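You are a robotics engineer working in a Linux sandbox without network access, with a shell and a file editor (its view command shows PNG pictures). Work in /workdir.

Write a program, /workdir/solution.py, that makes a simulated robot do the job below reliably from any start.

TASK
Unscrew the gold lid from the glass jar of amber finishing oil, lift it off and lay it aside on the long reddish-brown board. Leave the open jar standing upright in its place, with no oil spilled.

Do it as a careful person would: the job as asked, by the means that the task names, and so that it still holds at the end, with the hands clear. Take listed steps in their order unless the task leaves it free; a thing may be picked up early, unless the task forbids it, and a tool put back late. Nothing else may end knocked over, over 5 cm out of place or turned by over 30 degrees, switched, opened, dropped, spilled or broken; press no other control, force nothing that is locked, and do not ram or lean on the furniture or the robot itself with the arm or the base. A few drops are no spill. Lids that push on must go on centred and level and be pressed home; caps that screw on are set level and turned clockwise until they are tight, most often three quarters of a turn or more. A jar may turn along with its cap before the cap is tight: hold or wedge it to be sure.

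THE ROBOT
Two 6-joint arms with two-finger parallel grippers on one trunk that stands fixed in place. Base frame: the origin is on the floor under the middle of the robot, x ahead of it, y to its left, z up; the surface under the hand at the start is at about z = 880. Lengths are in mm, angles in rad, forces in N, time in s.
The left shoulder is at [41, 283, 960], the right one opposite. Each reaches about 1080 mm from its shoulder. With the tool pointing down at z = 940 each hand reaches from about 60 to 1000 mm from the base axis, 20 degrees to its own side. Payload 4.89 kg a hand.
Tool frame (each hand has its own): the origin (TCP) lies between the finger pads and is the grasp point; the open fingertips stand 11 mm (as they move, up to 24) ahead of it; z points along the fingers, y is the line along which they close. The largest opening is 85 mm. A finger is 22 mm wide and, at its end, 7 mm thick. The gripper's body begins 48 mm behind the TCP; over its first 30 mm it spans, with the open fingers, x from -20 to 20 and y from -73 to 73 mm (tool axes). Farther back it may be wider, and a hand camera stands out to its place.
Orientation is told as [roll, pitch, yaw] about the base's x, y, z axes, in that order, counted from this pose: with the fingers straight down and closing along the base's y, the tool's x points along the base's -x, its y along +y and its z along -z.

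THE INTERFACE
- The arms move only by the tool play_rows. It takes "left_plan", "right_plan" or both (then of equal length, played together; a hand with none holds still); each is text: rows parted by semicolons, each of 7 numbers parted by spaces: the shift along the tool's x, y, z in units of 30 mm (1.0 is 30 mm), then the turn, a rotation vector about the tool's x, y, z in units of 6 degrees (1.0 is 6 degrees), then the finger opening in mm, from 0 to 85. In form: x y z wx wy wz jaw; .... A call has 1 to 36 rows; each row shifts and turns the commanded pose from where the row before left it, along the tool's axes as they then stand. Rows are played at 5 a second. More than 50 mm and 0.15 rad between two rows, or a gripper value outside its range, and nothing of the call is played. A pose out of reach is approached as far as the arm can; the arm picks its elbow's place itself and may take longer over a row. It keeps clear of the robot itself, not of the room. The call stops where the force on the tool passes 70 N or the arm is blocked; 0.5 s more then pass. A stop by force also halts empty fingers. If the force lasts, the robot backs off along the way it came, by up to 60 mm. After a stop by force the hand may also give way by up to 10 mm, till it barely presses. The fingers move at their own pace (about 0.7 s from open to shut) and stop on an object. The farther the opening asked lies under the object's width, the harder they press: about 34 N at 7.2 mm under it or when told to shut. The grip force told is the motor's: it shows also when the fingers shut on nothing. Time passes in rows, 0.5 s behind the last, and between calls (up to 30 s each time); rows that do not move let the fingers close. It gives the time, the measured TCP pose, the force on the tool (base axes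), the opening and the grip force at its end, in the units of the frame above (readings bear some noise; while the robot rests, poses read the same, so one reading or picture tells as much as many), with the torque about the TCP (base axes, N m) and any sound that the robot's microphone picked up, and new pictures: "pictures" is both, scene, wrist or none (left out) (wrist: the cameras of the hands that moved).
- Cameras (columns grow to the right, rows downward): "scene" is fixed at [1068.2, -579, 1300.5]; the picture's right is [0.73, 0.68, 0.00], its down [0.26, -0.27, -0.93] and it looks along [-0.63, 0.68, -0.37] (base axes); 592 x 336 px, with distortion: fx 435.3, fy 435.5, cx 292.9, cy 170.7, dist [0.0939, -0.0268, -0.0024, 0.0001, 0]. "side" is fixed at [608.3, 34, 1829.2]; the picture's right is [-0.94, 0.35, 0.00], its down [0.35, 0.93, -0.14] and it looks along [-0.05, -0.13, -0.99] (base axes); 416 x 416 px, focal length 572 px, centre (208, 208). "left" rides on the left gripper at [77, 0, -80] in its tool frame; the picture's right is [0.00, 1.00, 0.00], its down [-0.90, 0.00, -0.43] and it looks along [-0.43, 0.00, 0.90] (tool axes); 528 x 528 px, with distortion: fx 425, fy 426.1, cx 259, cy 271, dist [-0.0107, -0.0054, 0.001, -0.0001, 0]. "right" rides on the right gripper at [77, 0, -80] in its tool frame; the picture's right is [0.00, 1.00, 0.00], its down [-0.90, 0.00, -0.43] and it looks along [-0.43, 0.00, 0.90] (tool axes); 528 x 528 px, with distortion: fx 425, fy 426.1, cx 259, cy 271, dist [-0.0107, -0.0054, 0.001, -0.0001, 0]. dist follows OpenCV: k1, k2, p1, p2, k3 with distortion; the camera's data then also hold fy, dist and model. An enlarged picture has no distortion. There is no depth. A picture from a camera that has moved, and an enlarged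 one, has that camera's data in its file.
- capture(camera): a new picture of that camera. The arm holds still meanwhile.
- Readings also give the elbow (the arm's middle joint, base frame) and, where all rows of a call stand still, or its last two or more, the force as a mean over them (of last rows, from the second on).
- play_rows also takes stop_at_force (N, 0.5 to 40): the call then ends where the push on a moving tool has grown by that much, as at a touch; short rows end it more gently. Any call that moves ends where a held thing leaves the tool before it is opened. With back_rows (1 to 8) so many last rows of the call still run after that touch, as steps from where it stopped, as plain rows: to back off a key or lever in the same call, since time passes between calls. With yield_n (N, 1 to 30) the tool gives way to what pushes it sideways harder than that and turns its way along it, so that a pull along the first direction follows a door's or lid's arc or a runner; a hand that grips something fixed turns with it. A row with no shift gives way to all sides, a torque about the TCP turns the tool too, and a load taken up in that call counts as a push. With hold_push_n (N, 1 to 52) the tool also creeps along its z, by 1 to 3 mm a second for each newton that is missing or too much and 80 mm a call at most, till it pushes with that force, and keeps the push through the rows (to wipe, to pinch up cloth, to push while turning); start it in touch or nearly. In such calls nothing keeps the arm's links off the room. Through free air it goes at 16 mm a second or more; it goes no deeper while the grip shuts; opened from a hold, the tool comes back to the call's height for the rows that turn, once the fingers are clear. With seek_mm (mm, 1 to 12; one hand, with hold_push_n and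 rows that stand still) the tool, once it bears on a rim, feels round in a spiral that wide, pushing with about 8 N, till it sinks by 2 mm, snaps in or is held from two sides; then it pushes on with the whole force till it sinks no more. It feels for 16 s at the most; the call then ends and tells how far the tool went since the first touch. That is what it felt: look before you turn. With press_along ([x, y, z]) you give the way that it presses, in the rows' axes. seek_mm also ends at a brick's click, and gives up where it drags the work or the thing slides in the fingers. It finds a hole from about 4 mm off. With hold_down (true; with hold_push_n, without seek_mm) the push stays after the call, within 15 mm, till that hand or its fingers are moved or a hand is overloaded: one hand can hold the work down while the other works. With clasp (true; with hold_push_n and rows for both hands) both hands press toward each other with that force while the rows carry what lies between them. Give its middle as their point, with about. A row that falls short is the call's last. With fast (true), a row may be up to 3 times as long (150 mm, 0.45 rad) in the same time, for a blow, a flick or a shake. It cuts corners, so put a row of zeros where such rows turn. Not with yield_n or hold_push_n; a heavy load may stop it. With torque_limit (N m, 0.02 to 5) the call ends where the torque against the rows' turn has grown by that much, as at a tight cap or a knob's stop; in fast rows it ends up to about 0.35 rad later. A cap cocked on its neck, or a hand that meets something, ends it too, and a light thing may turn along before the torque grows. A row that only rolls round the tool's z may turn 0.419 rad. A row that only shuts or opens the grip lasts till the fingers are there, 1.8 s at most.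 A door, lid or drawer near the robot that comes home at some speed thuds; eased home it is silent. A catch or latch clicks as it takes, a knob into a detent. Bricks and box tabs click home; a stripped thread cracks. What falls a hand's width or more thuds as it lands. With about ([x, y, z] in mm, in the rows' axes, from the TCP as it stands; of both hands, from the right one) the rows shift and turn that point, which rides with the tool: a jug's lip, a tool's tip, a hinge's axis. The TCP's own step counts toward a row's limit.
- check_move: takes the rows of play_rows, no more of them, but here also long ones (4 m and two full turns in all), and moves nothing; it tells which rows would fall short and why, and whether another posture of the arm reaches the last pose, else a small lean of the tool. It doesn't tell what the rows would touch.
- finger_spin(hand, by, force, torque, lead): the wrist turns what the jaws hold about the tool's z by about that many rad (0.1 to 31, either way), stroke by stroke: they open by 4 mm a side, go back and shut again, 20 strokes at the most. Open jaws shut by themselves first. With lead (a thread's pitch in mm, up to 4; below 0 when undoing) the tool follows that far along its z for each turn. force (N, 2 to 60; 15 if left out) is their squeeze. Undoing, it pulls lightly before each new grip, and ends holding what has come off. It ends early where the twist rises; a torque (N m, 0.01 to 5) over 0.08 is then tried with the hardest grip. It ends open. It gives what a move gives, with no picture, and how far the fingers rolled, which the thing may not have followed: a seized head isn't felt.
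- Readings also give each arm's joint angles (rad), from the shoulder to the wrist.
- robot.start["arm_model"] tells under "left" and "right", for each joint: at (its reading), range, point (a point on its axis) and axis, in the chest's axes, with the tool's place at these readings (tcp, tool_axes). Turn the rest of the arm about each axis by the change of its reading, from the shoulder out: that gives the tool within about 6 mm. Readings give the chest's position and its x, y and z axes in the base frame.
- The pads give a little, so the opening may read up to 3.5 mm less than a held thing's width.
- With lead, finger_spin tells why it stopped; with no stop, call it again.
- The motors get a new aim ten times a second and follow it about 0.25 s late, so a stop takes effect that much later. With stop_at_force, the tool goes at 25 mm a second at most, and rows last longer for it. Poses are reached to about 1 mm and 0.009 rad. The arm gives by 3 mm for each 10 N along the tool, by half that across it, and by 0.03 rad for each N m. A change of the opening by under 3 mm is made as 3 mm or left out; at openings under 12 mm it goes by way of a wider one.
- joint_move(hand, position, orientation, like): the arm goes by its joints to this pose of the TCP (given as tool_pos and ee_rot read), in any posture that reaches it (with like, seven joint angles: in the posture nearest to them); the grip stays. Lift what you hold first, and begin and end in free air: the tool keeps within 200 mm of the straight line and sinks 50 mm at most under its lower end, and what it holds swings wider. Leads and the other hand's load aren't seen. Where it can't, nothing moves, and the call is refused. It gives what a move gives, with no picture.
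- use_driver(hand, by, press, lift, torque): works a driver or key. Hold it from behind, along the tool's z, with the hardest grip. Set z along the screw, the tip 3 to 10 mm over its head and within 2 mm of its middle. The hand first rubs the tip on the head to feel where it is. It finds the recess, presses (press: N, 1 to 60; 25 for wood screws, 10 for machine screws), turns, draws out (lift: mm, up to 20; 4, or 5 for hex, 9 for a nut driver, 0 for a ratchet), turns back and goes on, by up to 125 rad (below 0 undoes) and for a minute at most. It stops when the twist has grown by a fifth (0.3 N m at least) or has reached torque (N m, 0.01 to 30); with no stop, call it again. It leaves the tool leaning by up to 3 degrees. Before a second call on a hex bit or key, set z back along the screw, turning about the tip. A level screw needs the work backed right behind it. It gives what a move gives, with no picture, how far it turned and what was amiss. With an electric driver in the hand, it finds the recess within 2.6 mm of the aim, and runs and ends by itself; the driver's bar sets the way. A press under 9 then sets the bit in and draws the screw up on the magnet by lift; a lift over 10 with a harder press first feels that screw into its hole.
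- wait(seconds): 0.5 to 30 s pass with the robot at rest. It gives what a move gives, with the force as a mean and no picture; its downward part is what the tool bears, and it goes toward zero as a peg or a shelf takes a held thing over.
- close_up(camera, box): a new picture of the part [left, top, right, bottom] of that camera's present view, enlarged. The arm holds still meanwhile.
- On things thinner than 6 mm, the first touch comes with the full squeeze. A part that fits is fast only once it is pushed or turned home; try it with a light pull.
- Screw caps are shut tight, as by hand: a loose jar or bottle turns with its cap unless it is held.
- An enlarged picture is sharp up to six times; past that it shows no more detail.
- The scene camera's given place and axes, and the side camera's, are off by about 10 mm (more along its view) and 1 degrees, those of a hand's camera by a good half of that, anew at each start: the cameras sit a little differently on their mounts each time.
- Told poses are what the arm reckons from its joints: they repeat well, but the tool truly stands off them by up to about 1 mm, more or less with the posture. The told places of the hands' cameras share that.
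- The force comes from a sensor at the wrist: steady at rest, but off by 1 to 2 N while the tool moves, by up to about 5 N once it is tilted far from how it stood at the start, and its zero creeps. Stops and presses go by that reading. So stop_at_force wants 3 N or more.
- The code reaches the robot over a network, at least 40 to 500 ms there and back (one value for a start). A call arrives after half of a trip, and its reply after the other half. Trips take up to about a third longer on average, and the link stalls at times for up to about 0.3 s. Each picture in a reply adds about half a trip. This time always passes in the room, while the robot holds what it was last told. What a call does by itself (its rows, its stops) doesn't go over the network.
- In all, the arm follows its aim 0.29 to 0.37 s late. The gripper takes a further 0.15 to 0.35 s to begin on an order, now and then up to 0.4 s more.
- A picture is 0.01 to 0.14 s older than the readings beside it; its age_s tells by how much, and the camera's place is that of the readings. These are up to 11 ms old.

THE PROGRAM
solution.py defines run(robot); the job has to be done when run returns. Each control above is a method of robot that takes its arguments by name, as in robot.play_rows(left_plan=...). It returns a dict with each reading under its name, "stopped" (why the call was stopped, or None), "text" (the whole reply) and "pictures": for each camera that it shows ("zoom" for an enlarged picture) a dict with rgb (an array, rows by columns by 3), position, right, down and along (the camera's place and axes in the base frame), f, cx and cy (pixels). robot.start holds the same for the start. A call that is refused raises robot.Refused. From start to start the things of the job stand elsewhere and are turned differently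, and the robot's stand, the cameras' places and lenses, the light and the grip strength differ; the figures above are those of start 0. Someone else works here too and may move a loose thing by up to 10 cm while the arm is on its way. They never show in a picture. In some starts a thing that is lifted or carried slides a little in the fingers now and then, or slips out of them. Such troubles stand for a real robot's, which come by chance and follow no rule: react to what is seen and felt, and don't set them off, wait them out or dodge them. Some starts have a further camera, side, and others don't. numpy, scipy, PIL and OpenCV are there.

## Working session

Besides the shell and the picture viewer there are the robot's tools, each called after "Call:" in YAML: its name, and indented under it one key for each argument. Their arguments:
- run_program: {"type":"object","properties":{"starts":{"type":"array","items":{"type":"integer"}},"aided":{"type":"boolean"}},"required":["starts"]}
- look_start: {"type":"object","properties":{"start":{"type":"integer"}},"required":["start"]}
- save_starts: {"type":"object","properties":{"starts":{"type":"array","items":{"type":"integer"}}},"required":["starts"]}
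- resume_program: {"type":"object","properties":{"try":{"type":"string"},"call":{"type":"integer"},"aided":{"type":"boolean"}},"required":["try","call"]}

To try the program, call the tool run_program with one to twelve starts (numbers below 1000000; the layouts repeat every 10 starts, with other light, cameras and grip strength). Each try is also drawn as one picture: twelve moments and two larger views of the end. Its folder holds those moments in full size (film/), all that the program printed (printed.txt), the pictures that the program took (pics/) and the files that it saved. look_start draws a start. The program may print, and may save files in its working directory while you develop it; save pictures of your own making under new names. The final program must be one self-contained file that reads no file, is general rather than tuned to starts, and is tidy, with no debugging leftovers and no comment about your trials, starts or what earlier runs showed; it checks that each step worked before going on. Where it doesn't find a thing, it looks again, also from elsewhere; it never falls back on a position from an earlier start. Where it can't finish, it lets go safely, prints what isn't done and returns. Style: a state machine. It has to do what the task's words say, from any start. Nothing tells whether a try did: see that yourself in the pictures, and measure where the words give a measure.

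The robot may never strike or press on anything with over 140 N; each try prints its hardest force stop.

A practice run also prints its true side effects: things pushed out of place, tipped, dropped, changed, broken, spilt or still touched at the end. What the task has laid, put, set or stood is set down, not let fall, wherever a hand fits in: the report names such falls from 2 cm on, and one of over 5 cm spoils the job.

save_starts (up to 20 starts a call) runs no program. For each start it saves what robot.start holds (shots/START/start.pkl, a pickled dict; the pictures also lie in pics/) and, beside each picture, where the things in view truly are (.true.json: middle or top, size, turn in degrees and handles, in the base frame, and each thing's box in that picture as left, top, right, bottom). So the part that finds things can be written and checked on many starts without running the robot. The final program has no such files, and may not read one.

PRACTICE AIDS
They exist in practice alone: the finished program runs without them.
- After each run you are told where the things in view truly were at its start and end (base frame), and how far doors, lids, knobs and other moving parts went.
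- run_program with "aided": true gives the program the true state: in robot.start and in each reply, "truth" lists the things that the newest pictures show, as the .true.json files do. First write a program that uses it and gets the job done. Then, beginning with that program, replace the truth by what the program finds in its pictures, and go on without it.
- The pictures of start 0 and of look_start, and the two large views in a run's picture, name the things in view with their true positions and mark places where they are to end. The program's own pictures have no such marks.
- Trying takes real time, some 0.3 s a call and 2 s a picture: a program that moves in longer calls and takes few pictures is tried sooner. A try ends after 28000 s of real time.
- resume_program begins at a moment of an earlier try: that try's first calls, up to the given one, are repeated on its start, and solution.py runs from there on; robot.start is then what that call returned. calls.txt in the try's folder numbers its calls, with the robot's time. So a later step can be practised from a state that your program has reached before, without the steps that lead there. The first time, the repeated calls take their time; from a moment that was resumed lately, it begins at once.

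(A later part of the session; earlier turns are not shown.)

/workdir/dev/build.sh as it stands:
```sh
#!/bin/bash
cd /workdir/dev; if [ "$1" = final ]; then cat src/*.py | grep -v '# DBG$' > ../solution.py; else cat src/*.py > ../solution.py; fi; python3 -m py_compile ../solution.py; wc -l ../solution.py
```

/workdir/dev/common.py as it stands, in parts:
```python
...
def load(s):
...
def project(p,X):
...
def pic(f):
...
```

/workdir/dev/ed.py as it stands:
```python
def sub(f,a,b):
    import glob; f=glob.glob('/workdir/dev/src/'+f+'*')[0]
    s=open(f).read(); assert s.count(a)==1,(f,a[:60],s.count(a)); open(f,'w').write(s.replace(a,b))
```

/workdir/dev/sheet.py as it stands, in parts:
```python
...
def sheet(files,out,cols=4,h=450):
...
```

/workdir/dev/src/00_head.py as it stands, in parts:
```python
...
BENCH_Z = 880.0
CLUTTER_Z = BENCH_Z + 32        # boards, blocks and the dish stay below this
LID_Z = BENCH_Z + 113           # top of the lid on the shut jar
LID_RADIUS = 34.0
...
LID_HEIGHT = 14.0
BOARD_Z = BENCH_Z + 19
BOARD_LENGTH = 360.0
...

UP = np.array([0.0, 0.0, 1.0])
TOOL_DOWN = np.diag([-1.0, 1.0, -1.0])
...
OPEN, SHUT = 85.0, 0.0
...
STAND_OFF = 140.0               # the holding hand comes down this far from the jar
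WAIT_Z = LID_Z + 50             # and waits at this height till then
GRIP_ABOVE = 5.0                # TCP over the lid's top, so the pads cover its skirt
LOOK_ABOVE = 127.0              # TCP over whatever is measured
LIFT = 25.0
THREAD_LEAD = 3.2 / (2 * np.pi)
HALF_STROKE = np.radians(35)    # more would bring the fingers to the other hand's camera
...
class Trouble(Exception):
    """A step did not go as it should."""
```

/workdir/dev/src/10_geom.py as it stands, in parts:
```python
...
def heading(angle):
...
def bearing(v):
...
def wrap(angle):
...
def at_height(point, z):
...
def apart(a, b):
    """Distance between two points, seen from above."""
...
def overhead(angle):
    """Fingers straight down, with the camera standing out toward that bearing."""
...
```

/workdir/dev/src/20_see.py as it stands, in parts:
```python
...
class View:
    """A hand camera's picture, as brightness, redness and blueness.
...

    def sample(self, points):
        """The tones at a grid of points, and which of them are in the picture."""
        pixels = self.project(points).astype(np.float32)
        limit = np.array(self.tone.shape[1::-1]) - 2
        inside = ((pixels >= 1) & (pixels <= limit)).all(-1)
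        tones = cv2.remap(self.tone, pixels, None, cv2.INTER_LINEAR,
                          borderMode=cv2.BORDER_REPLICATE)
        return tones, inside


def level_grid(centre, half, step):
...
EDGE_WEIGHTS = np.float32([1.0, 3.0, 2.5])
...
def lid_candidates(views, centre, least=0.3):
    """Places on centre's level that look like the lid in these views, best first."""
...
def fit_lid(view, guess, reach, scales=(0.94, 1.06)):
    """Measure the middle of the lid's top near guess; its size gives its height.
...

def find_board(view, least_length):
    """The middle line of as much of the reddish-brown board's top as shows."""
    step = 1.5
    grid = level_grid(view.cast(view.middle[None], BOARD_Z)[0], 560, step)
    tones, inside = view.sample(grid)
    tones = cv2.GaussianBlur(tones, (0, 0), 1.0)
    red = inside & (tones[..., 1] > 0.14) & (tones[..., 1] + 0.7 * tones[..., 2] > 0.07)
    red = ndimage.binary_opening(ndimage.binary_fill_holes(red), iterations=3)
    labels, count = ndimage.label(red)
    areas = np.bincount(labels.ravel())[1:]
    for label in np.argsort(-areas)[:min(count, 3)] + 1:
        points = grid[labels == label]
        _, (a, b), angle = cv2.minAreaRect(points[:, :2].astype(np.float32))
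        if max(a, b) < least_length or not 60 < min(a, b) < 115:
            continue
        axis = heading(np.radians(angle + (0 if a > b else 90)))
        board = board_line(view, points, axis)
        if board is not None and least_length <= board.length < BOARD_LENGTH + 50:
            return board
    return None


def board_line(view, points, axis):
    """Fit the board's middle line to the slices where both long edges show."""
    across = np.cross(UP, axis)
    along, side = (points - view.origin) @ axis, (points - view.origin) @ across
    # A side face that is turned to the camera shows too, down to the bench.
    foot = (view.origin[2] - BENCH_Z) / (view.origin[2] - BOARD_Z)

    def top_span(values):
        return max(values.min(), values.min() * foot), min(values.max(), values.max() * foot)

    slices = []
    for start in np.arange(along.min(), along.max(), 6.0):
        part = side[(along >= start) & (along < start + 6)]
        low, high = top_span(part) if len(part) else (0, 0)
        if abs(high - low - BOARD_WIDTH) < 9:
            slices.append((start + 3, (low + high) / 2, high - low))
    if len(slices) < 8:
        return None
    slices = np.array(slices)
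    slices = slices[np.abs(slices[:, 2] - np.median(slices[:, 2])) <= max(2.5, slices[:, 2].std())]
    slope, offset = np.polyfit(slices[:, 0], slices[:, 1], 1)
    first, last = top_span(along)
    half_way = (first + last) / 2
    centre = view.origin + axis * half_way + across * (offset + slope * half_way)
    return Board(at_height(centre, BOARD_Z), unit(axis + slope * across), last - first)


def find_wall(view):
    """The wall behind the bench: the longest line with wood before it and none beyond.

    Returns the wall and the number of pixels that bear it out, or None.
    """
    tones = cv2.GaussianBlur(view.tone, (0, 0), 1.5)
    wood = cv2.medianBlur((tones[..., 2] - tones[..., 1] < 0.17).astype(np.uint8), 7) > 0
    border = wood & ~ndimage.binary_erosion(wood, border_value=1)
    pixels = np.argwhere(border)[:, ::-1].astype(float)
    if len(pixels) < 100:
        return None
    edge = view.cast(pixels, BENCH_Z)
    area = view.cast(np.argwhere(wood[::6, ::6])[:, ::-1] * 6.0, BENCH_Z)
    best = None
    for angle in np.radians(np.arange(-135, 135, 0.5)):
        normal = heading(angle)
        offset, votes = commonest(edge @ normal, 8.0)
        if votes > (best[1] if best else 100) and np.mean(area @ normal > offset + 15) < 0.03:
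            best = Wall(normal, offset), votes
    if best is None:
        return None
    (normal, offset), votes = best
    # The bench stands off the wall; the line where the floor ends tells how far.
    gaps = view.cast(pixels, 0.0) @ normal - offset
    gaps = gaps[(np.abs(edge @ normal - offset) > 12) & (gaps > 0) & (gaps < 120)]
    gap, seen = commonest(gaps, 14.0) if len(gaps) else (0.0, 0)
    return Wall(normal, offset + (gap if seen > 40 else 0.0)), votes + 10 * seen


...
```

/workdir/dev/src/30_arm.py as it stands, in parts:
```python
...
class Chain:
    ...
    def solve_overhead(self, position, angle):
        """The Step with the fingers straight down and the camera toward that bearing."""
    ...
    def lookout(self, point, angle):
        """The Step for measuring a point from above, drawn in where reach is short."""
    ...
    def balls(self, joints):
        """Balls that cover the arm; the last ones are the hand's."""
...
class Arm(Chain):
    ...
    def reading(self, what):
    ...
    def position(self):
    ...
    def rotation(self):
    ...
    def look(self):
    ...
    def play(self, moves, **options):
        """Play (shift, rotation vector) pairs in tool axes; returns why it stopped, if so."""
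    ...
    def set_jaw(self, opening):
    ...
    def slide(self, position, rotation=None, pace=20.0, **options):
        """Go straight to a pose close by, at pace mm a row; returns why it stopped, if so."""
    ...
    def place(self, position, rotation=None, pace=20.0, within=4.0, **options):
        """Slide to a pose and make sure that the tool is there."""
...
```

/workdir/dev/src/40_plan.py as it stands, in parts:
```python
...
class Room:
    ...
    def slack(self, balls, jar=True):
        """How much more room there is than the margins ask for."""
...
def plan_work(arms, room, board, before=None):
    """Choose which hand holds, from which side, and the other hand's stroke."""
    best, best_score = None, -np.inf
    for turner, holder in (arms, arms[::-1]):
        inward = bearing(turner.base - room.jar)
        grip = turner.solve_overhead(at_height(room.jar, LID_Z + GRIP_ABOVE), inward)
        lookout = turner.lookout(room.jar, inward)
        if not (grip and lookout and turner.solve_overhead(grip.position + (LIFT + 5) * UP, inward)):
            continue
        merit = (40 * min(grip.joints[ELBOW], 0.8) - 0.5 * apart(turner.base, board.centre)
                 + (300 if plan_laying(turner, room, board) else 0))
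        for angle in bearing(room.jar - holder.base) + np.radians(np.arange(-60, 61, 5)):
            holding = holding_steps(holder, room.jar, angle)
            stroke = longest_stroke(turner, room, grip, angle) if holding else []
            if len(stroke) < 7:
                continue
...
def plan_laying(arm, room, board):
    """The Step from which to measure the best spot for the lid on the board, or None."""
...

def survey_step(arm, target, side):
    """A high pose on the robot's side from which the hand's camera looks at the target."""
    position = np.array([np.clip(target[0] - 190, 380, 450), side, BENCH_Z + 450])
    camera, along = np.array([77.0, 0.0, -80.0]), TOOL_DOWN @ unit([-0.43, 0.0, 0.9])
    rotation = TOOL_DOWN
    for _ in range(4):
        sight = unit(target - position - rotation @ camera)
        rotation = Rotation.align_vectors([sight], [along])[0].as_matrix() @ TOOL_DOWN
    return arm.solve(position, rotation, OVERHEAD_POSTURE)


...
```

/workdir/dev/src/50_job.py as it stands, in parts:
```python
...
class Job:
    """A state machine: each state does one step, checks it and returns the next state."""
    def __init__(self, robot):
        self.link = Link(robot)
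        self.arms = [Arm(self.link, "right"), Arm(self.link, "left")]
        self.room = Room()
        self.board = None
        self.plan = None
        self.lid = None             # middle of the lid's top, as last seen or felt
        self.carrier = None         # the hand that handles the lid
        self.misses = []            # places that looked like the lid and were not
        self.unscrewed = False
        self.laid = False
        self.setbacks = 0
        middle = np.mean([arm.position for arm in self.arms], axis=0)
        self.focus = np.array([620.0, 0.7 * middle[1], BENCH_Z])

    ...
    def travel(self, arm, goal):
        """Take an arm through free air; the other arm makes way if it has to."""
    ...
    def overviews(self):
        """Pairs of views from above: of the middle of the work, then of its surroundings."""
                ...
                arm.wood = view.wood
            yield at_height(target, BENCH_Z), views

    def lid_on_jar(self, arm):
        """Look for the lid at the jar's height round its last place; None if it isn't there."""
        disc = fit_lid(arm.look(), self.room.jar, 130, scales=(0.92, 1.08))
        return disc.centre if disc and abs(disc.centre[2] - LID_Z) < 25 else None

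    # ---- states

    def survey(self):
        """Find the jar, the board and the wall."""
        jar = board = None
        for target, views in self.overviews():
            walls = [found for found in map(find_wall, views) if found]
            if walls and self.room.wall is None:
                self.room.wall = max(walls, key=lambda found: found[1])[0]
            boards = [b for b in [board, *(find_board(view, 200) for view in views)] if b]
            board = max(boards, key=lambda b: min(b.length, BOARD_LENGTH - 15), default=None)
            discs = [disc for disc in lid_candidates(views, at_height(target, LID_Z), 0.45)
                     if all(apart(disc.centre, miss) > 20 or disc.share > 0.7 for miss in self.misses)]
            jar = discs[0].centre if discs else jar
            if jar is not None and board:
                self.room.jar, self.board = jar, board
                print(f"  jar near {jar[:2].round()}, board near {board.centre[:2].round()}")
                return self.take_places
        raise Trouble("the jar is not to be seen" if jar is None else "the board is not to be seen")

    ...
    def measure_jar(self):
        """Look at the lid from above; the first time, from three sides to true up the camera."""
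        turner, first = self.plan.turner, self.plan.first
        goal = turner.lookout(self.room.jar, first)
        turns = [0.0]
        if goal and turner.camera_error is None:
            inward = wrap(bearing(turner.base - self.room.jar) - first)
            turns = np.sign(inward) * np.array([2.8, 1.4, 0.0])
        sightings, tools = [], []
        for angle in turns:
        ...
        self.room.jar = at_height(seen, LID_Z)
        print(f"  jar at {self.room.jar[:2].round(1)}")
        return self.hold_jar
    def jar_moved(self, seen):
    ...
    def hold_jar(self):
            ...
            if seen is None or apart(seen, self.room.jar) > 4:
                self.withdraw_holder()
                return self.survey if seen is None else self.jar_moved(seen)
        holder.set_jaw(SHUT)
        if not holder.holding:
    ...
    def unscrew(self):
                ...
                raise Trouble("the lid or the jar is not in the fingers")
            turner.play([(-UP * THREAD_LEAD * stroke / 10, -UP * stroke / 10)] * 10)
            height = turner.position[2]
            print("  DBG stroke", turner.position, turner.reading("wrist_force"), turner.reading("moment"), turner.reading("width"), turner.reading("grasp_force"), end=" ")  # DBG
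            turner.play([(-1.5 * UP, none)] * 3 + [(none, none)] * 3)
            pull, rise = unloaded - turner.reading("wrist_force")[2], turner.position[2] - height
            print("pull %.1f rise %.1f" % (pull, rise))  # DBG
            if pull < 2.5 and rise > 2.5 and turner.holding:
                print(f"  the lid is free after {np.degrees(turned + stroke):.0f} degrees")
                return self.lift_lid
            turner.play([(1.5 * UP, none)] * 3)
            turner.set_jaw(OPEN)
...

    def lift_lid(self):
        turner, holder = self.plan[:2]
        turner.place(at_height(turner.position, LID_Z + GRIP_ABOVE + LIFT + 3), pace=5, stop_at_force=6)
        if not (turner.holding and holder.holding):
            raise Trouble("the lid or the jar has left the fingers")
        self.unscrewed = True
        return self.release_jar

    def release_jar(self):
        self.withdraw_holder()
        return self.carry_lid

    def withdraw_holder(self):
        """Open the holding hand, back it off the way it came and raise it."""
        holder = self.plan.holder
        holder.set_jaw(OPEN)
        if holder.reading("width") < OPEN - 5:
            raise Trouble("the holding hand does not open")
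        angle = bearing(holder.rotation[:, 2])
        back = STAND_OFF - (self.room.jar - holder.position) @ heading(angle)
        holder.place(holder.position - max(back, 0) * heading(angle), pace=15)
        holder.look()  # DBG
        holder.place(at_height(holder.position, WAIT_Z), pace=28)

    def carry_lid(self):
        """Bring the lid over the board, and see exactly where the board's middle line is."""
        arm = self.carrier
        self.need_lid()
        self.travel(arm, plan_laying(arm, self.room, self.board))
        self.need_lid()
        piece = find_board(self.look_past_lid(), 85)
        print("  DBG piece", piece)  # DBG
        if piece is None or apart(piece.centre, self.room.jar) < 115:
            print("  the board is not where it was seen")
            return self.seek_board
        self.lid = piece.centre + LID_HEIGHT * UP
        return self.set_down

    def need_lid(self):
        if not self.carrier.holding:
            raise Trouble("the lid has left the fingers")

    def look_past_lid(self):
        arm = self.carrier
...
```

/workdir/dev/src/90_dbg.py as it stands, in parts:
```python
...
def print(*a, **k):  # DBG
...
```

```bash
cd /workdir; for s in 2 6 9; do grep -E "calib|held|stroke|free|inhand" runs/005_start$s/log.txt | sed 's/  DBG //; s/  */ /g'; echo; done; grep -h inhand runs/005_start[13478]/log.txt | sed 's/  */ /g'; grep -h touch runs/005_*/log.txt | sed 's/.*got//' | tr -s ' ' | tr '\n' ';'
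```

```text
calib [524.4 -42.4 1.7 -5.1 5.3] 0.45
held [524. -43.2 993.3] [524.6 -42.1 945.4] 66.7 34.8
stroke [524.2 -43.3 999.2] [3.2 1.8 0. ] [ 0. 0.07 -0.06] 66.1 29.9 pull 8.3 rise 1.6
stroke [524.4 -43.1 999.2] [1.9 1.1 0.2] [ 0.03 -0.04 -0.06] 67.9 35.0 pull 8.2 rise 1.4
stroke [ 524.5 -43.2 1000.1] [ 2.3 1.4 -0.3] [-0.1 0.15 -0.08] 67.9 34.9 pull 7.6 rise 1.2
stroke [ 524.1 -43. 1001.2] [2.1 0.5 0.2] [0.02 0.15 0. ] 66.1 34.0 pull 1.0 rise 4.0
 the lid is free after 280 degrees
inhand (array([0.1, 0.1, 6.9]), 0.9333333333333333) 66.1

calib [450.1 -77.1 -5.4 -0. -4.3] 2.1
held [451. -76.3 991.4] [450.8 -76.9 944.9] 67.3 32.5
stroke [450.4 -77.3 999.2] [-2.2 -3.5 0.9] [-0.14 -0.09 -0.07] 67.7 32.8 pull 6.2 rise 1.3
stroke [450.3 -77.1 999.5] [-2.5 -3.8 1.9] [-0.26 0. -0.08] 66.6 32.3 pull 7.0 rise 0.8
stroke [ 449.8 -77. 1000.3] [-3. -3.4 1.7] [-0.24 0.06 -0.1 ] 68.3 33.4 pull 5.9 rise 1.9
stroke [ 450.2 -76.5 1001.1] [-3.2 -3.7 0.7] [-0.14 -0.04 -0.03] 67.7 33.1 pull 1.2 rise 4.2
 the lid is free after 280 degrees
inhand (array([-1.3, -0.7, 6.8]), 0.9083333333333333) 66.3

calib [611.2 28.4 -1.8 -7.9 -6.5] 1.18
held [612.6 29.6 993.2] [611.3 28.8 944.5] 65.9 34.4
stroke [612.4 29.1 999.2] [-1.2 -3.6 0.5] [-0.5 -0.11 -0.08] 66.4 35.1 pull 7.0 rise 1.5
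stroke [ 612.2 29.3 1000.2] [-2.4 -3.5 0.5] [ 0.11 0.06 -0.08] 68.0 35.0 pull 5.4 rise 1.0
stroke [612.2 28.6 999.9] [-1.6 -0.5 0.2] [-0.15 0.03 -0.07] 68.5 35.0 pull 9.4 rise 1.8
stroke [ 612.8 29.3 1001.1] [-0.9 -2.2 0.5] [0.06 0.08 0.01] 66.4 34.7 pull 1.8 rise 3.8
 the lid is free after 280 degrees
inhand (array([-4. , -0.1, 6.3]), 0.9833333333333333) 66.4

 DBG inhand (array([-2.6, 0.2, 8.9]), 0.8583333333333333) 66.1
 DBG inhand (array([-1.3, 0.4, 7.4]), 0.9) 66.0
 DBG inhand (array([-2.7, -0.1, 8.7]), 0.8166666666666667) 68.2
 DBG inhand (array([-2.1, 0.8, -1. ]), 0.6083333333333333) 66.0
 DBG inhand (array([-1.7, -0.6, 8.5]), 0.8083333333333333) 68.5
 [754.6 -51.1 918.7] [-0.1 0.2 1.5]; [699.3 -36.5 918.3] [0.5 0.7 0.3]; [ 646.2 -217.7 916.8] [0.5 0.2 1.1]; [ 732.9 -142.7 919.1] [-0.9 -0.7 1.1]; [699. -23.4 918.2] [0.1 0.4 1.1]; [689.1 -75.4 916.4] [-0.3 0.3 0.6]; [ 757.6 -118.6 918.3] [0. 0.3 0.8]; [ 662.5 -148.8 917.6] [ 0.7 -0.4 1.1];
```

```bash
cd /workdir/dev; cat > t_rim.py <<'E'
from common import *
from sheet import sheet
exec(''.join(open(f).read() for f in sorted(glob.glob('src/[012]*.py'))))
ims=[]
for s in (6,9):
    d,T=load(s); j=at_height(T['oil jar lid']['centre'],LID_Z)
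    fs=sorted(glob.glob(f'../runs/005_start{s}/pics/*right.png')); w=View(pic(fs[1])).wood
    for f in fs[2:5]+[fs[9]]:
        p=pic(f); v=View(p,wood=w); D=fit_lid(v,j,30)
        g=level_grid(D.centre,45,.25); im=cv2.remap(p['rgb'],v.project(g).astype(np.float32),None,1)[...,::-1].copy()
        for a in np.arange(0,6.28,.2): cv2.circle(im,(int(180+134*np.cos(a)),int(180+134*np.sin(a))),1,(255,0,0),-1)
        ims.append(im)
sheet(ims,'a.png',4,361)
E
python3 t_rim.py
```

```text
(no output)
```

View /workdir/dev/a.png

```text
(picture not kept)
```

```bash
cd /workdir/dev; python3 - <<'E'
from ed import sub
sub('20','''    def sample(self, points):''','''    def level_with(self, point, z):
        """The point at height z on the line of sight to this point."""
        return self.origin + (point - self.origin) * (z - self.origin[2]) / (point[2] - self.origin[2])

    def sample(self, points):''')
sub('20','''def find_wall(view):''','''def jar_profile(view, jar, margin=0):
    """The tones on an upright plane through the jar's glass, facing the camera."""
    across = np.cross(UP, heading(bearing(jar - view.origin)))
    side, up = np.meshgrid(np.arange(-44.0 - margin, 45 + margin), np.arange(-10.0 - margin, 80 + margin))
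    tones, _ = view.sample(at_height(jar, BENCH_Z) + side[..., None] * across + up[..., None] * UP)
    return cv2.GaussianBlur(tones * EDGE_WEIGHTS, (0, 0), 1.5)


def finger_room(view, lid, angle):
    """How much of where the fingers would come down looks like what the lid lies on."""
    along, out = np.meshgrid(np.arange(-14.0, 15, 2), np.r_[-58.0:-45:2, 46:59:2])
    spots = along[..., None] * heading(angle) + out[..., None] * heading(angle + np.pi / 2)
    tones, inside = view.sample(np.vstack([lid + spots + up * UP for up in (-LID_HEIGHT, 8)]))
    free = (np.abs(tones[..., 1]) < 0.07) & (np.abs(tones[..., 2]) < 0.1)
    if lid[2] - LID_HEIGHT > BOARD_Z - 7:
        free = np.where(tones[..., 1] > 0.14, 1.0, 0.6 * free)
    return np.mean(np.where(inside, free, 0.5))


def find_wall(view):''')
s=open('src/50_job.py').read()
a=s.index('    def lid_on_jar('); b=s.index('    # ---- states')
s=s[:a]+'''    def rise(self, arm, z):
        if arm.position[2] < z - 5:
            arm.place(at_height(arm.position, z))

    def withdraw_holder(self):
        """Open the holding hand and back it off the way it came."""
        holder = self.plan.holder
        holder.set_jaw(OPEN)
        if holder.reading("width") < OPEN - 5:
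            raise Trouble("the holding hand does not open")
        forward = heading(bearing(holder.rotation[:, 2]))
        back = STAND_OFF - (self.room.jar - holder.position) @ forward
        if back > 5:
            holder.place(holder.position - back * forward, pace=15)

    def free_hands(self):
        """Take away from the jar and the bench whichever hand is not carrying the lid."""
        if self.plan is None:
            return
        if not self.carrying:
            self.carrier.set_jaw(OPEN)
        self.rise(self.carrier, CARRY_Z)
        if self.plan.holder.position[2] < WAIT_Z - 10:
            self.withdraw_holder()
            self.rise(self.plan.holder, WAIT_Z)

    # ---- looking and feeling

    def sight_on_jar(self, arm):
        """A view, and the lid at the jar's height round the jar's last place (or None)."""
        for _ in range(2):
            view = arm.look()
            disc = fit_lid(view, self.room.jar, 130, scales=(0.92, 1.08))
            if disc and abs(disc.centre[2] - LID_Z) < 25:
                return view, disc.centre
        return view, None

    def lid_on_jar(self, arm):
        view, seen = self.sight_on_jar(arm)
        return None if seen is None else view.level_with(seen, LID_Z)

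    def look_past_lid(self):
        """The part of the carrying hand's view that the lid does not hide."""
        arm = self.carrier
        view = arm.look()
        edge = arm.position + arm.rotation @ [LID_RADIUS + 3, 0, GRIP_ABOVE + LID_HEIGHT + 6]
        d = fit_lid(view, arm.position - GRIP_ABOVE * UP, 25, (0.8, 1.1)); print("  DBG inhand", d and ((arm.rotation.T @ (d.centre - arm.position)).round(1), d.share), arm.reading("width"))  # DBG
        view.tone = view.tone[:int(view.project(edge)[1])]
        return view

    @property
    def carrying(self):
        return self.unscrewed and self.carrier.holding

    def need_lid(self):
        if not self.carrying:
            raise Trouble("the lid has left the fingers")

'''+s[b:]
a=s.index('    def lift_lid(');
s=s[:a]+'''    def lift_lid(self):
        """Lift the lid straight off, unless the thread is felt to hold it still."""
        turner = self.plan.turner
        seated = turner.position - PULL * UP
        stopped = turner.slide(at_height(seated, CARRY_Z), pace=3, stop_at_force=6)
        if not turner.holding:
            print("  the lid stayed behind")
            return self.retake_lid
        if stopped:
            print("  the thread still holds the lid")
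            turner.slide(seated, pace=3)
            return self.retake_lid
        self.unscrewed = True
        return self.release_jar

    def retake_lid(self):
        """With the jar still held, see whether the lid is on it."""
        turner = self.plan.turner
        turner.set_jaw(OPEN)
        self.rise(turner, CARRY_Z + 10)
        self.travel(turner, turner.lookout(self.room.jar, self.plan.first))
        view, seen = self.sight_on_jar(turner)
        if seen is None:
            self.unscrewed = True
            return self.release_jar
        self.lid = seen if seen[2] > LID_Z + 7 else view.level_with(seen, LID_Z + 2)
        return self.unscrew

    def release_jar(self):
        """Let go of the open jar, and see from the side that it stands as it did."""
        holder = self.plan.holder
        self.withdraw_holder()
        now = jar_profile(holder.look(), self.room.jar, margin=10)
        likeness = cv2.matchTemplate(now, self.jar_before, cv2.TM_CCOEFF_NORMED).max()
        print("  DBG likeness", likeness)  # DBG
        self.jar_stands = likeness > 0.6
        self.rise(holder, WAIT_Z)
        return self.carry_lid

    def carry_lid(self):
        """Bring the lid over the board, and see exactly where the board's middle line is."""
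        arm = self.carrier
        self.need_lid()
        self.travel(arm, plan_laying(arm, self.room, self.board))
        self.need_lid()
        piece = find_board(self.look_past_lid(), 85)
        print("  DBG piece", piece)  # DBG
        if piece is None or apart(piece.centre, self.room.jar) < 115:
            print("  the board is not where it was seen")
            return self.seek_board
        self.lid = piece.centre + LID_HEIGHT * UP
        return self.set_down

    def seek_board(self):
        """Look for the board from higher up and from several sides, lid in hand."""
        arm = self.carrier
        inward = bearing(arm.base - self.board.centre)
        for offset in (0.0, 1.2, -1.2, 2.4, -2.4):
            steps = [arm.solve_overhead(self.board.centre + 300 * UP + back * heading(inward), inward + offset)
                     for back in (0, 60, 120)]
            steps = [step for step in steps if step and self.room.slack(arm.balls(step.joints)) > 0]
            if steps:
                self.travel(arm, steps[0])
                self.need_lid()
                board = find_board(self.look_past_lid(), 170)
                if board:
                    self.board = board
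                    return self.carry_lid
        raise Trouble("the board is not to be seen")

    def set_down(self):
        """Lower the lid till the board bears it, and let go."""
        arm = self.carrier
        angle = bearing(arm.rotation[:, 0])
        resting = self.lid + GRIP_ABOVE * UP
        self.travel(arm, arm.solve_overhead(resting + 30 * UP, angle))
        arm.place(resting + 28 * UP, overhead(angle), within=1.0)
        self.need_lid()
        touched = arm.slide(resting - 10 * UP, overhead(angle), pace=1.5, stop_at_force=4)
        print("  DBG touch", bool(touched), arm.position, arm.reading("wrist_force"))  # DBG
        self.need_lid()
        if not touched:
            raise Trouble("no board was felt under the lid")
        arm.set_jaw(OPEN)
        self.rise(arm, resting[2] + 60)
        return self.check_lid

    def check_lid(self):
        """See whether the lid lies flat on the board, well within its edges."""
        arm = self.carrier
        for _ in range(3):
            self.travel(arm, plan_lookout(arm, self.room, self.lid, bearing(self.board.axis)))
            view = arm.look()
            disc = fit_lid(view, self.lid, 110, scales=(0.86, 1.12))
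            if disc is None:
                print("  the lid is not where it was expected")
                self.misses.append(self.lid)
                return self.find_lid
            off_centre, self.lid = np.linalg.norm(disc.centre - self.lid), disc.centre
            if off_centre < 20:
                break
        piece = find_board(view, 85)
        print("  DBG check", disc, piece)  # DBG
        if piece:
            offset = self.lid - LID_HEIGHT * UP - piece.centre
            aside = abs(offset @ np.cross(UP, piece.axis))
            if aside < 9 and abs(offset[2]) < 8 and abs(offset @ piece.axis) < piece.length / 2 + 45:
                print(f"  the lid lies on the board, {aside:.0f} mm from its middle line")
                self.laid = True
                return None
        return self.pick_lid

    def find_lid(self):
        """Search the bench, and the jar's mouth, for the loose lid."""
        for target, views in self.overviews():
            self.board = best_board(views) or self.board
            discs = lid_candidates(views, at_height(target, BOARD_Z + 5), 0.33)
            discs += [disc for disc in lid_candidates(views, at_height(target, LID_Z + 5), 0.55)
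                      if apart(disc.centre, self.room.jar) < 45]
            disc = self.likeliest(discs)
            if disc:
                print(f"  lid near {disc.centre.round()}")
                self.lid = disc.centre
                return self.check_lid
        raise Trouble("the lid is not to be seen")

    def pick_lid(self):
        """Take the loose lid up by its rim, with the fingers where there is room for them."""
        arm = self.carrier
        view, grip = arm.look(), self.lid + GRIP_ABOVE * UP
        on_jar = self.lid[2] > LID_Z - 15
        angles = [angle for angle in bearing(arm.rotation[:, 0]) + np.radians(np.arange(-180, 180, 15))
                  if clear_overhead(arm, self.room, grip, angle, jar=not on_jar)]
        if not angles:
            raise Trouble("the hand cannot get at the lid")
        angle = max(angles, key=lambda a: finger_room(view, self.lid, a)
                    - 0.03 * abs(a - bearing(arm.rotation[:, 0]))
                    - 0.5 * sum(abs(np.sin(a - tried)) < 0.4 for tried in self.tried_grips))
        self.tried_grips.append(angle)
        self.travel(arm, arm.solve_overhead(grip + 55 * UP, angle))
        arm.place(grip + 35 * UP, overhead(angle), within=1.0)
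        # Feel for what the lid lies on; the fingertips reach 6 mm farther as they close.
        if not on_jar and arm.slide(grip - 13 * UP, overhead(angle), pace=1.5, stop_at_force=4):
            grip = at_height(grip, arm.position[2] + 8)
        print("  DBG pick", self.lid, grip, np.degrees(angle))  # DBG
        if grip[2] > self.lid[2] + 15:
            raise Trouble("the fingers came down on something beside the lid")
        arm.place(grip, overhead(angle), pace=4, within=1.0)
        arm.set_jaw(SHUT)
        self.need_lid()
        self.tried_grips.clear()
        self.rise(arm, CARRY_Z + 10 if on_jar else CLUTTER_Z + 50)
        return self.carry_lid

    def regroup(self):
        """After a setback, get the hands clear and go on from what is done so far."""
        self.free_hands()
        if not self.unscrewed:
            return self.survey
        return self.seek_board if self.carrying else self.find_lid

    def finish(self):
        """Set down what is still held, take the hands away and say how things stand."""
        try:
            if self.carrying:
                arm = self.carrier
                if arm.slide(at_height(arm.position, BENCH_Z + 10), pace=2, stop_at_force=4):
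                    arm.set_jaw(OPEN)
            self.free_hands()
        except Trouble as trouble:
            print(f"Not done: the hands may not be clear ({trouble}).")
        if not self.unscrewed:
            print("Not done: the lid is not off the jar, and so not on the board.")
        elif not self.laid:
            print("Not done: the lid is off the jar, but was not seen lying on the board.")
        elif not self.jar_stands:
            print("The lid is on the board, but the jar was not seen standing as before.")
        else:
            print("Done: the lid lies on the board and the open jar stands in its place.")


def run(robot):
    Job(robot).run()
'''
open('src/50_job.py','w').write(s)
sub('50','''        self.unscrewed = False
        self.laid = False
''','''        self.tried_grips = []       # turns of the hand at which the loose lid was missed
        self.jar_before = None      # how the jar looked from the side before it was held
        self.unscrewed = self.jar_stands = self.laid = False
''')
sub('50','''            boards = [b for b in [board, *(find_board(view, 200) for view in views)] if b]
            board = max(boards, key=lambda b: min(b.length, BOARD_LENGTH - 15), default=None)
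            discs = [disc for disc in lid_candidates(views, at_height(target, LID_Z), 0.45)
                     if all(apart(disc.centre, miss) > 20 or disc.share > 0.7 for miss in self.misses)]
            jar = discs[0].centre if discs else jar
            if jar is not None and board:
                self.room.jar, self.board = jar, board
                print(f"  jar near {jar[:2].round()}, board near {board.centre[:2].round()}")
''','''            board = best_board(views) or board
            jar = self.likeliest(lid_candidates(views, at_height(target, LID_Z), 0.45)) or jar
            if jar and board:
                self.room.jar, self.board = jar.centre, board
                print(f"  jar near {jar.centre[:2].round()}, board near {board.centre[:2].round()}")
                print("  DBG survey", jar.share, board.length, self.room.wall)  # DBG
''')
sub('50','''    def look_past_lid(self):''','''    def likeliest(self, discs):
        """The best of these discs, leaving out weak ones that a closer look has ruled out."""
        return max((disc for disc in discs
                    if disc.share > 0.7 or all(apart(disc.centre, miss) > 20 for miss in self.misses)),
                   key=lambda disc: disc.share, default=None)

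    def look_past_lid(self):''')
sub('20','''def board_line(''','''def best_board(views):
    """The board from the first of these views that shows about all of it, else most."""
    boards = [board for board in (find_board(view, 200) for view in views) if board]
    return max(boards, key=lambda board: min(board.length, BOARD_LENGTH - 15), default=None)


def board_line(''')
sub('20','''def find_board(''','''def true_up(sightings):
    """The jar's place and the camera's error, from the lid seen at several turns of the hand.

    Each sighting (view, lid, tool rotation) is off by the same error in tool
    axes. Returns None if the sightings do not agree.
    """
    level = np.mean([lid[2] for _, lid, _ in sightings])
    system = np.vstack([np.hstack([-np.eye(3, 2), tool]) for _, _, tool in sightings])
    wanted = np.concatenate([LID_Z * UP - view.level_with(lid, level) for view, lid, _ in sightings])
    answer = np.linalg.lstsq(system, wanted, rcond=None)[0]
    print("  DBG calib", answer.round(1), np.abs(system @ answer - wanted).max().round(2))  # DBG
    if np.abs(system @ answer - wanted).max() > 1.5:
        return None
    return at_height(answer, LID_Z), answer[2:]


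def find_board(''')
s=open('src/50_job.py').read()
a=s.index('        sightings, tools = [], []'); b=s.index('        print(f"  jar at {')
s=s[:a]+'''        sightings = []
        for angle in turns:
            self.travel(turner, turner.lookout(self.room.jar, first + angle))
            view, seen = self.sight_on_jar(turner)
            if seen is None:
                print("  the lid is not where it was seen")
                self.misses.append(self.room.jar)
                return self.survey
            if apart(seen, self.room.jar) > 35:
                return self.jar_moved(seen)
            sightings.append((view, seen, turner.rotation))
        if turner.camera_error is not None:
            self.room.jar = view.level_with(seen, LID_Z)
        elif agreed := true_up(sightings):
            self.room.jar, turner.camera_error = agreed
        else:
            return self.jar_moved(seen)
'''+s[b:]
open('src/50_job.py','w').write(s)
sub('50','''                self.withdraw_holder()
                return self.survey if seen is None else self.jar_moved(seen)
''','''                self.free_hands()
                return self.survey if seen is None else self.jar_moved(seen)
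            if back == STAND_OFF:
                self.jar_before = jar_profile(holder.look(), self.room.jar)
''')
sub('50','''            turner.play([(-1.5 * UP, none)] * 3 + [(none, none)] * 3)''','''            turner.play([(-PULL / 3 * TOOL_Z, none)] * 3 + [(none, none)] * 3)''')
sub('50','''            turner.play([(1.5 * UP, none)] * 3)''','''            turner.play([(PULL / 3 * TOOL_Z, none)] * 3)''')
sub('50','''[(-UP * THREAD_LEAD * stroke / 10, -UP * stroke / 10)]''','''[(-THREAD_LEAD * stroke / 10 * TOOL_Z, -stroke / 10 * TOOL_Z)]''')
sub('50','''if pull < 2.5 and rise > 2.5 and turner.holding:''','''if rise - ARM_GIVE * pull > 0.4 * PULL and turner.holding:''')
sub('00','''LIFT = 25.0
''','''CARRY_Z = LID_Z + 33            # TCP, with the lid clear over the jar's mouth
PULL = 4.5                      # the lift that tries whether the lid is free
ARM_GIVE = 0.3                  # mm for each N along the tool
''')
sub('00','''UP = np.array([0.0, 0.0, 1.0])''','''UP = TOOL_Z = np.array([0.0, 0.0, 1.0])''')
sub('40','''turner.solve_overhead(grip.position + (LIFT + 5) * UP, inward)''','''turner.solve_overhead(at_height(room.jar, LID_Z + 40), inward)''')
sub('40','''def survey_step(''','''def clear_overhead(arm, room, position, angle, jar=True):
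    step = arm.solve_overhead(position, angle)
    return step is not None and room.slack(arm.balls(step.joints), jar) > 0


def plan_lookout(arm, room, point, liked):
    """A Step for measuring a point, the camera as nearly along the liked line as can be."""
    offsets = np.radians(np.arange(0, 360, 30))
    facing = bearing(arm.rotation[:, 0])
    for offset in sorted(offsets, key=lambda o: abs(np.sin(o)) + 0.1 * abs(wrap(liked + o - facing))):
        step = arm.lookout(point, liked + offset)
        if step and room.slack(arm.balls(step.joints)) > 0:
            return step
    return None


def survey_step(''')
E
./build.sh
```

```text
1235 ../solution.py
```

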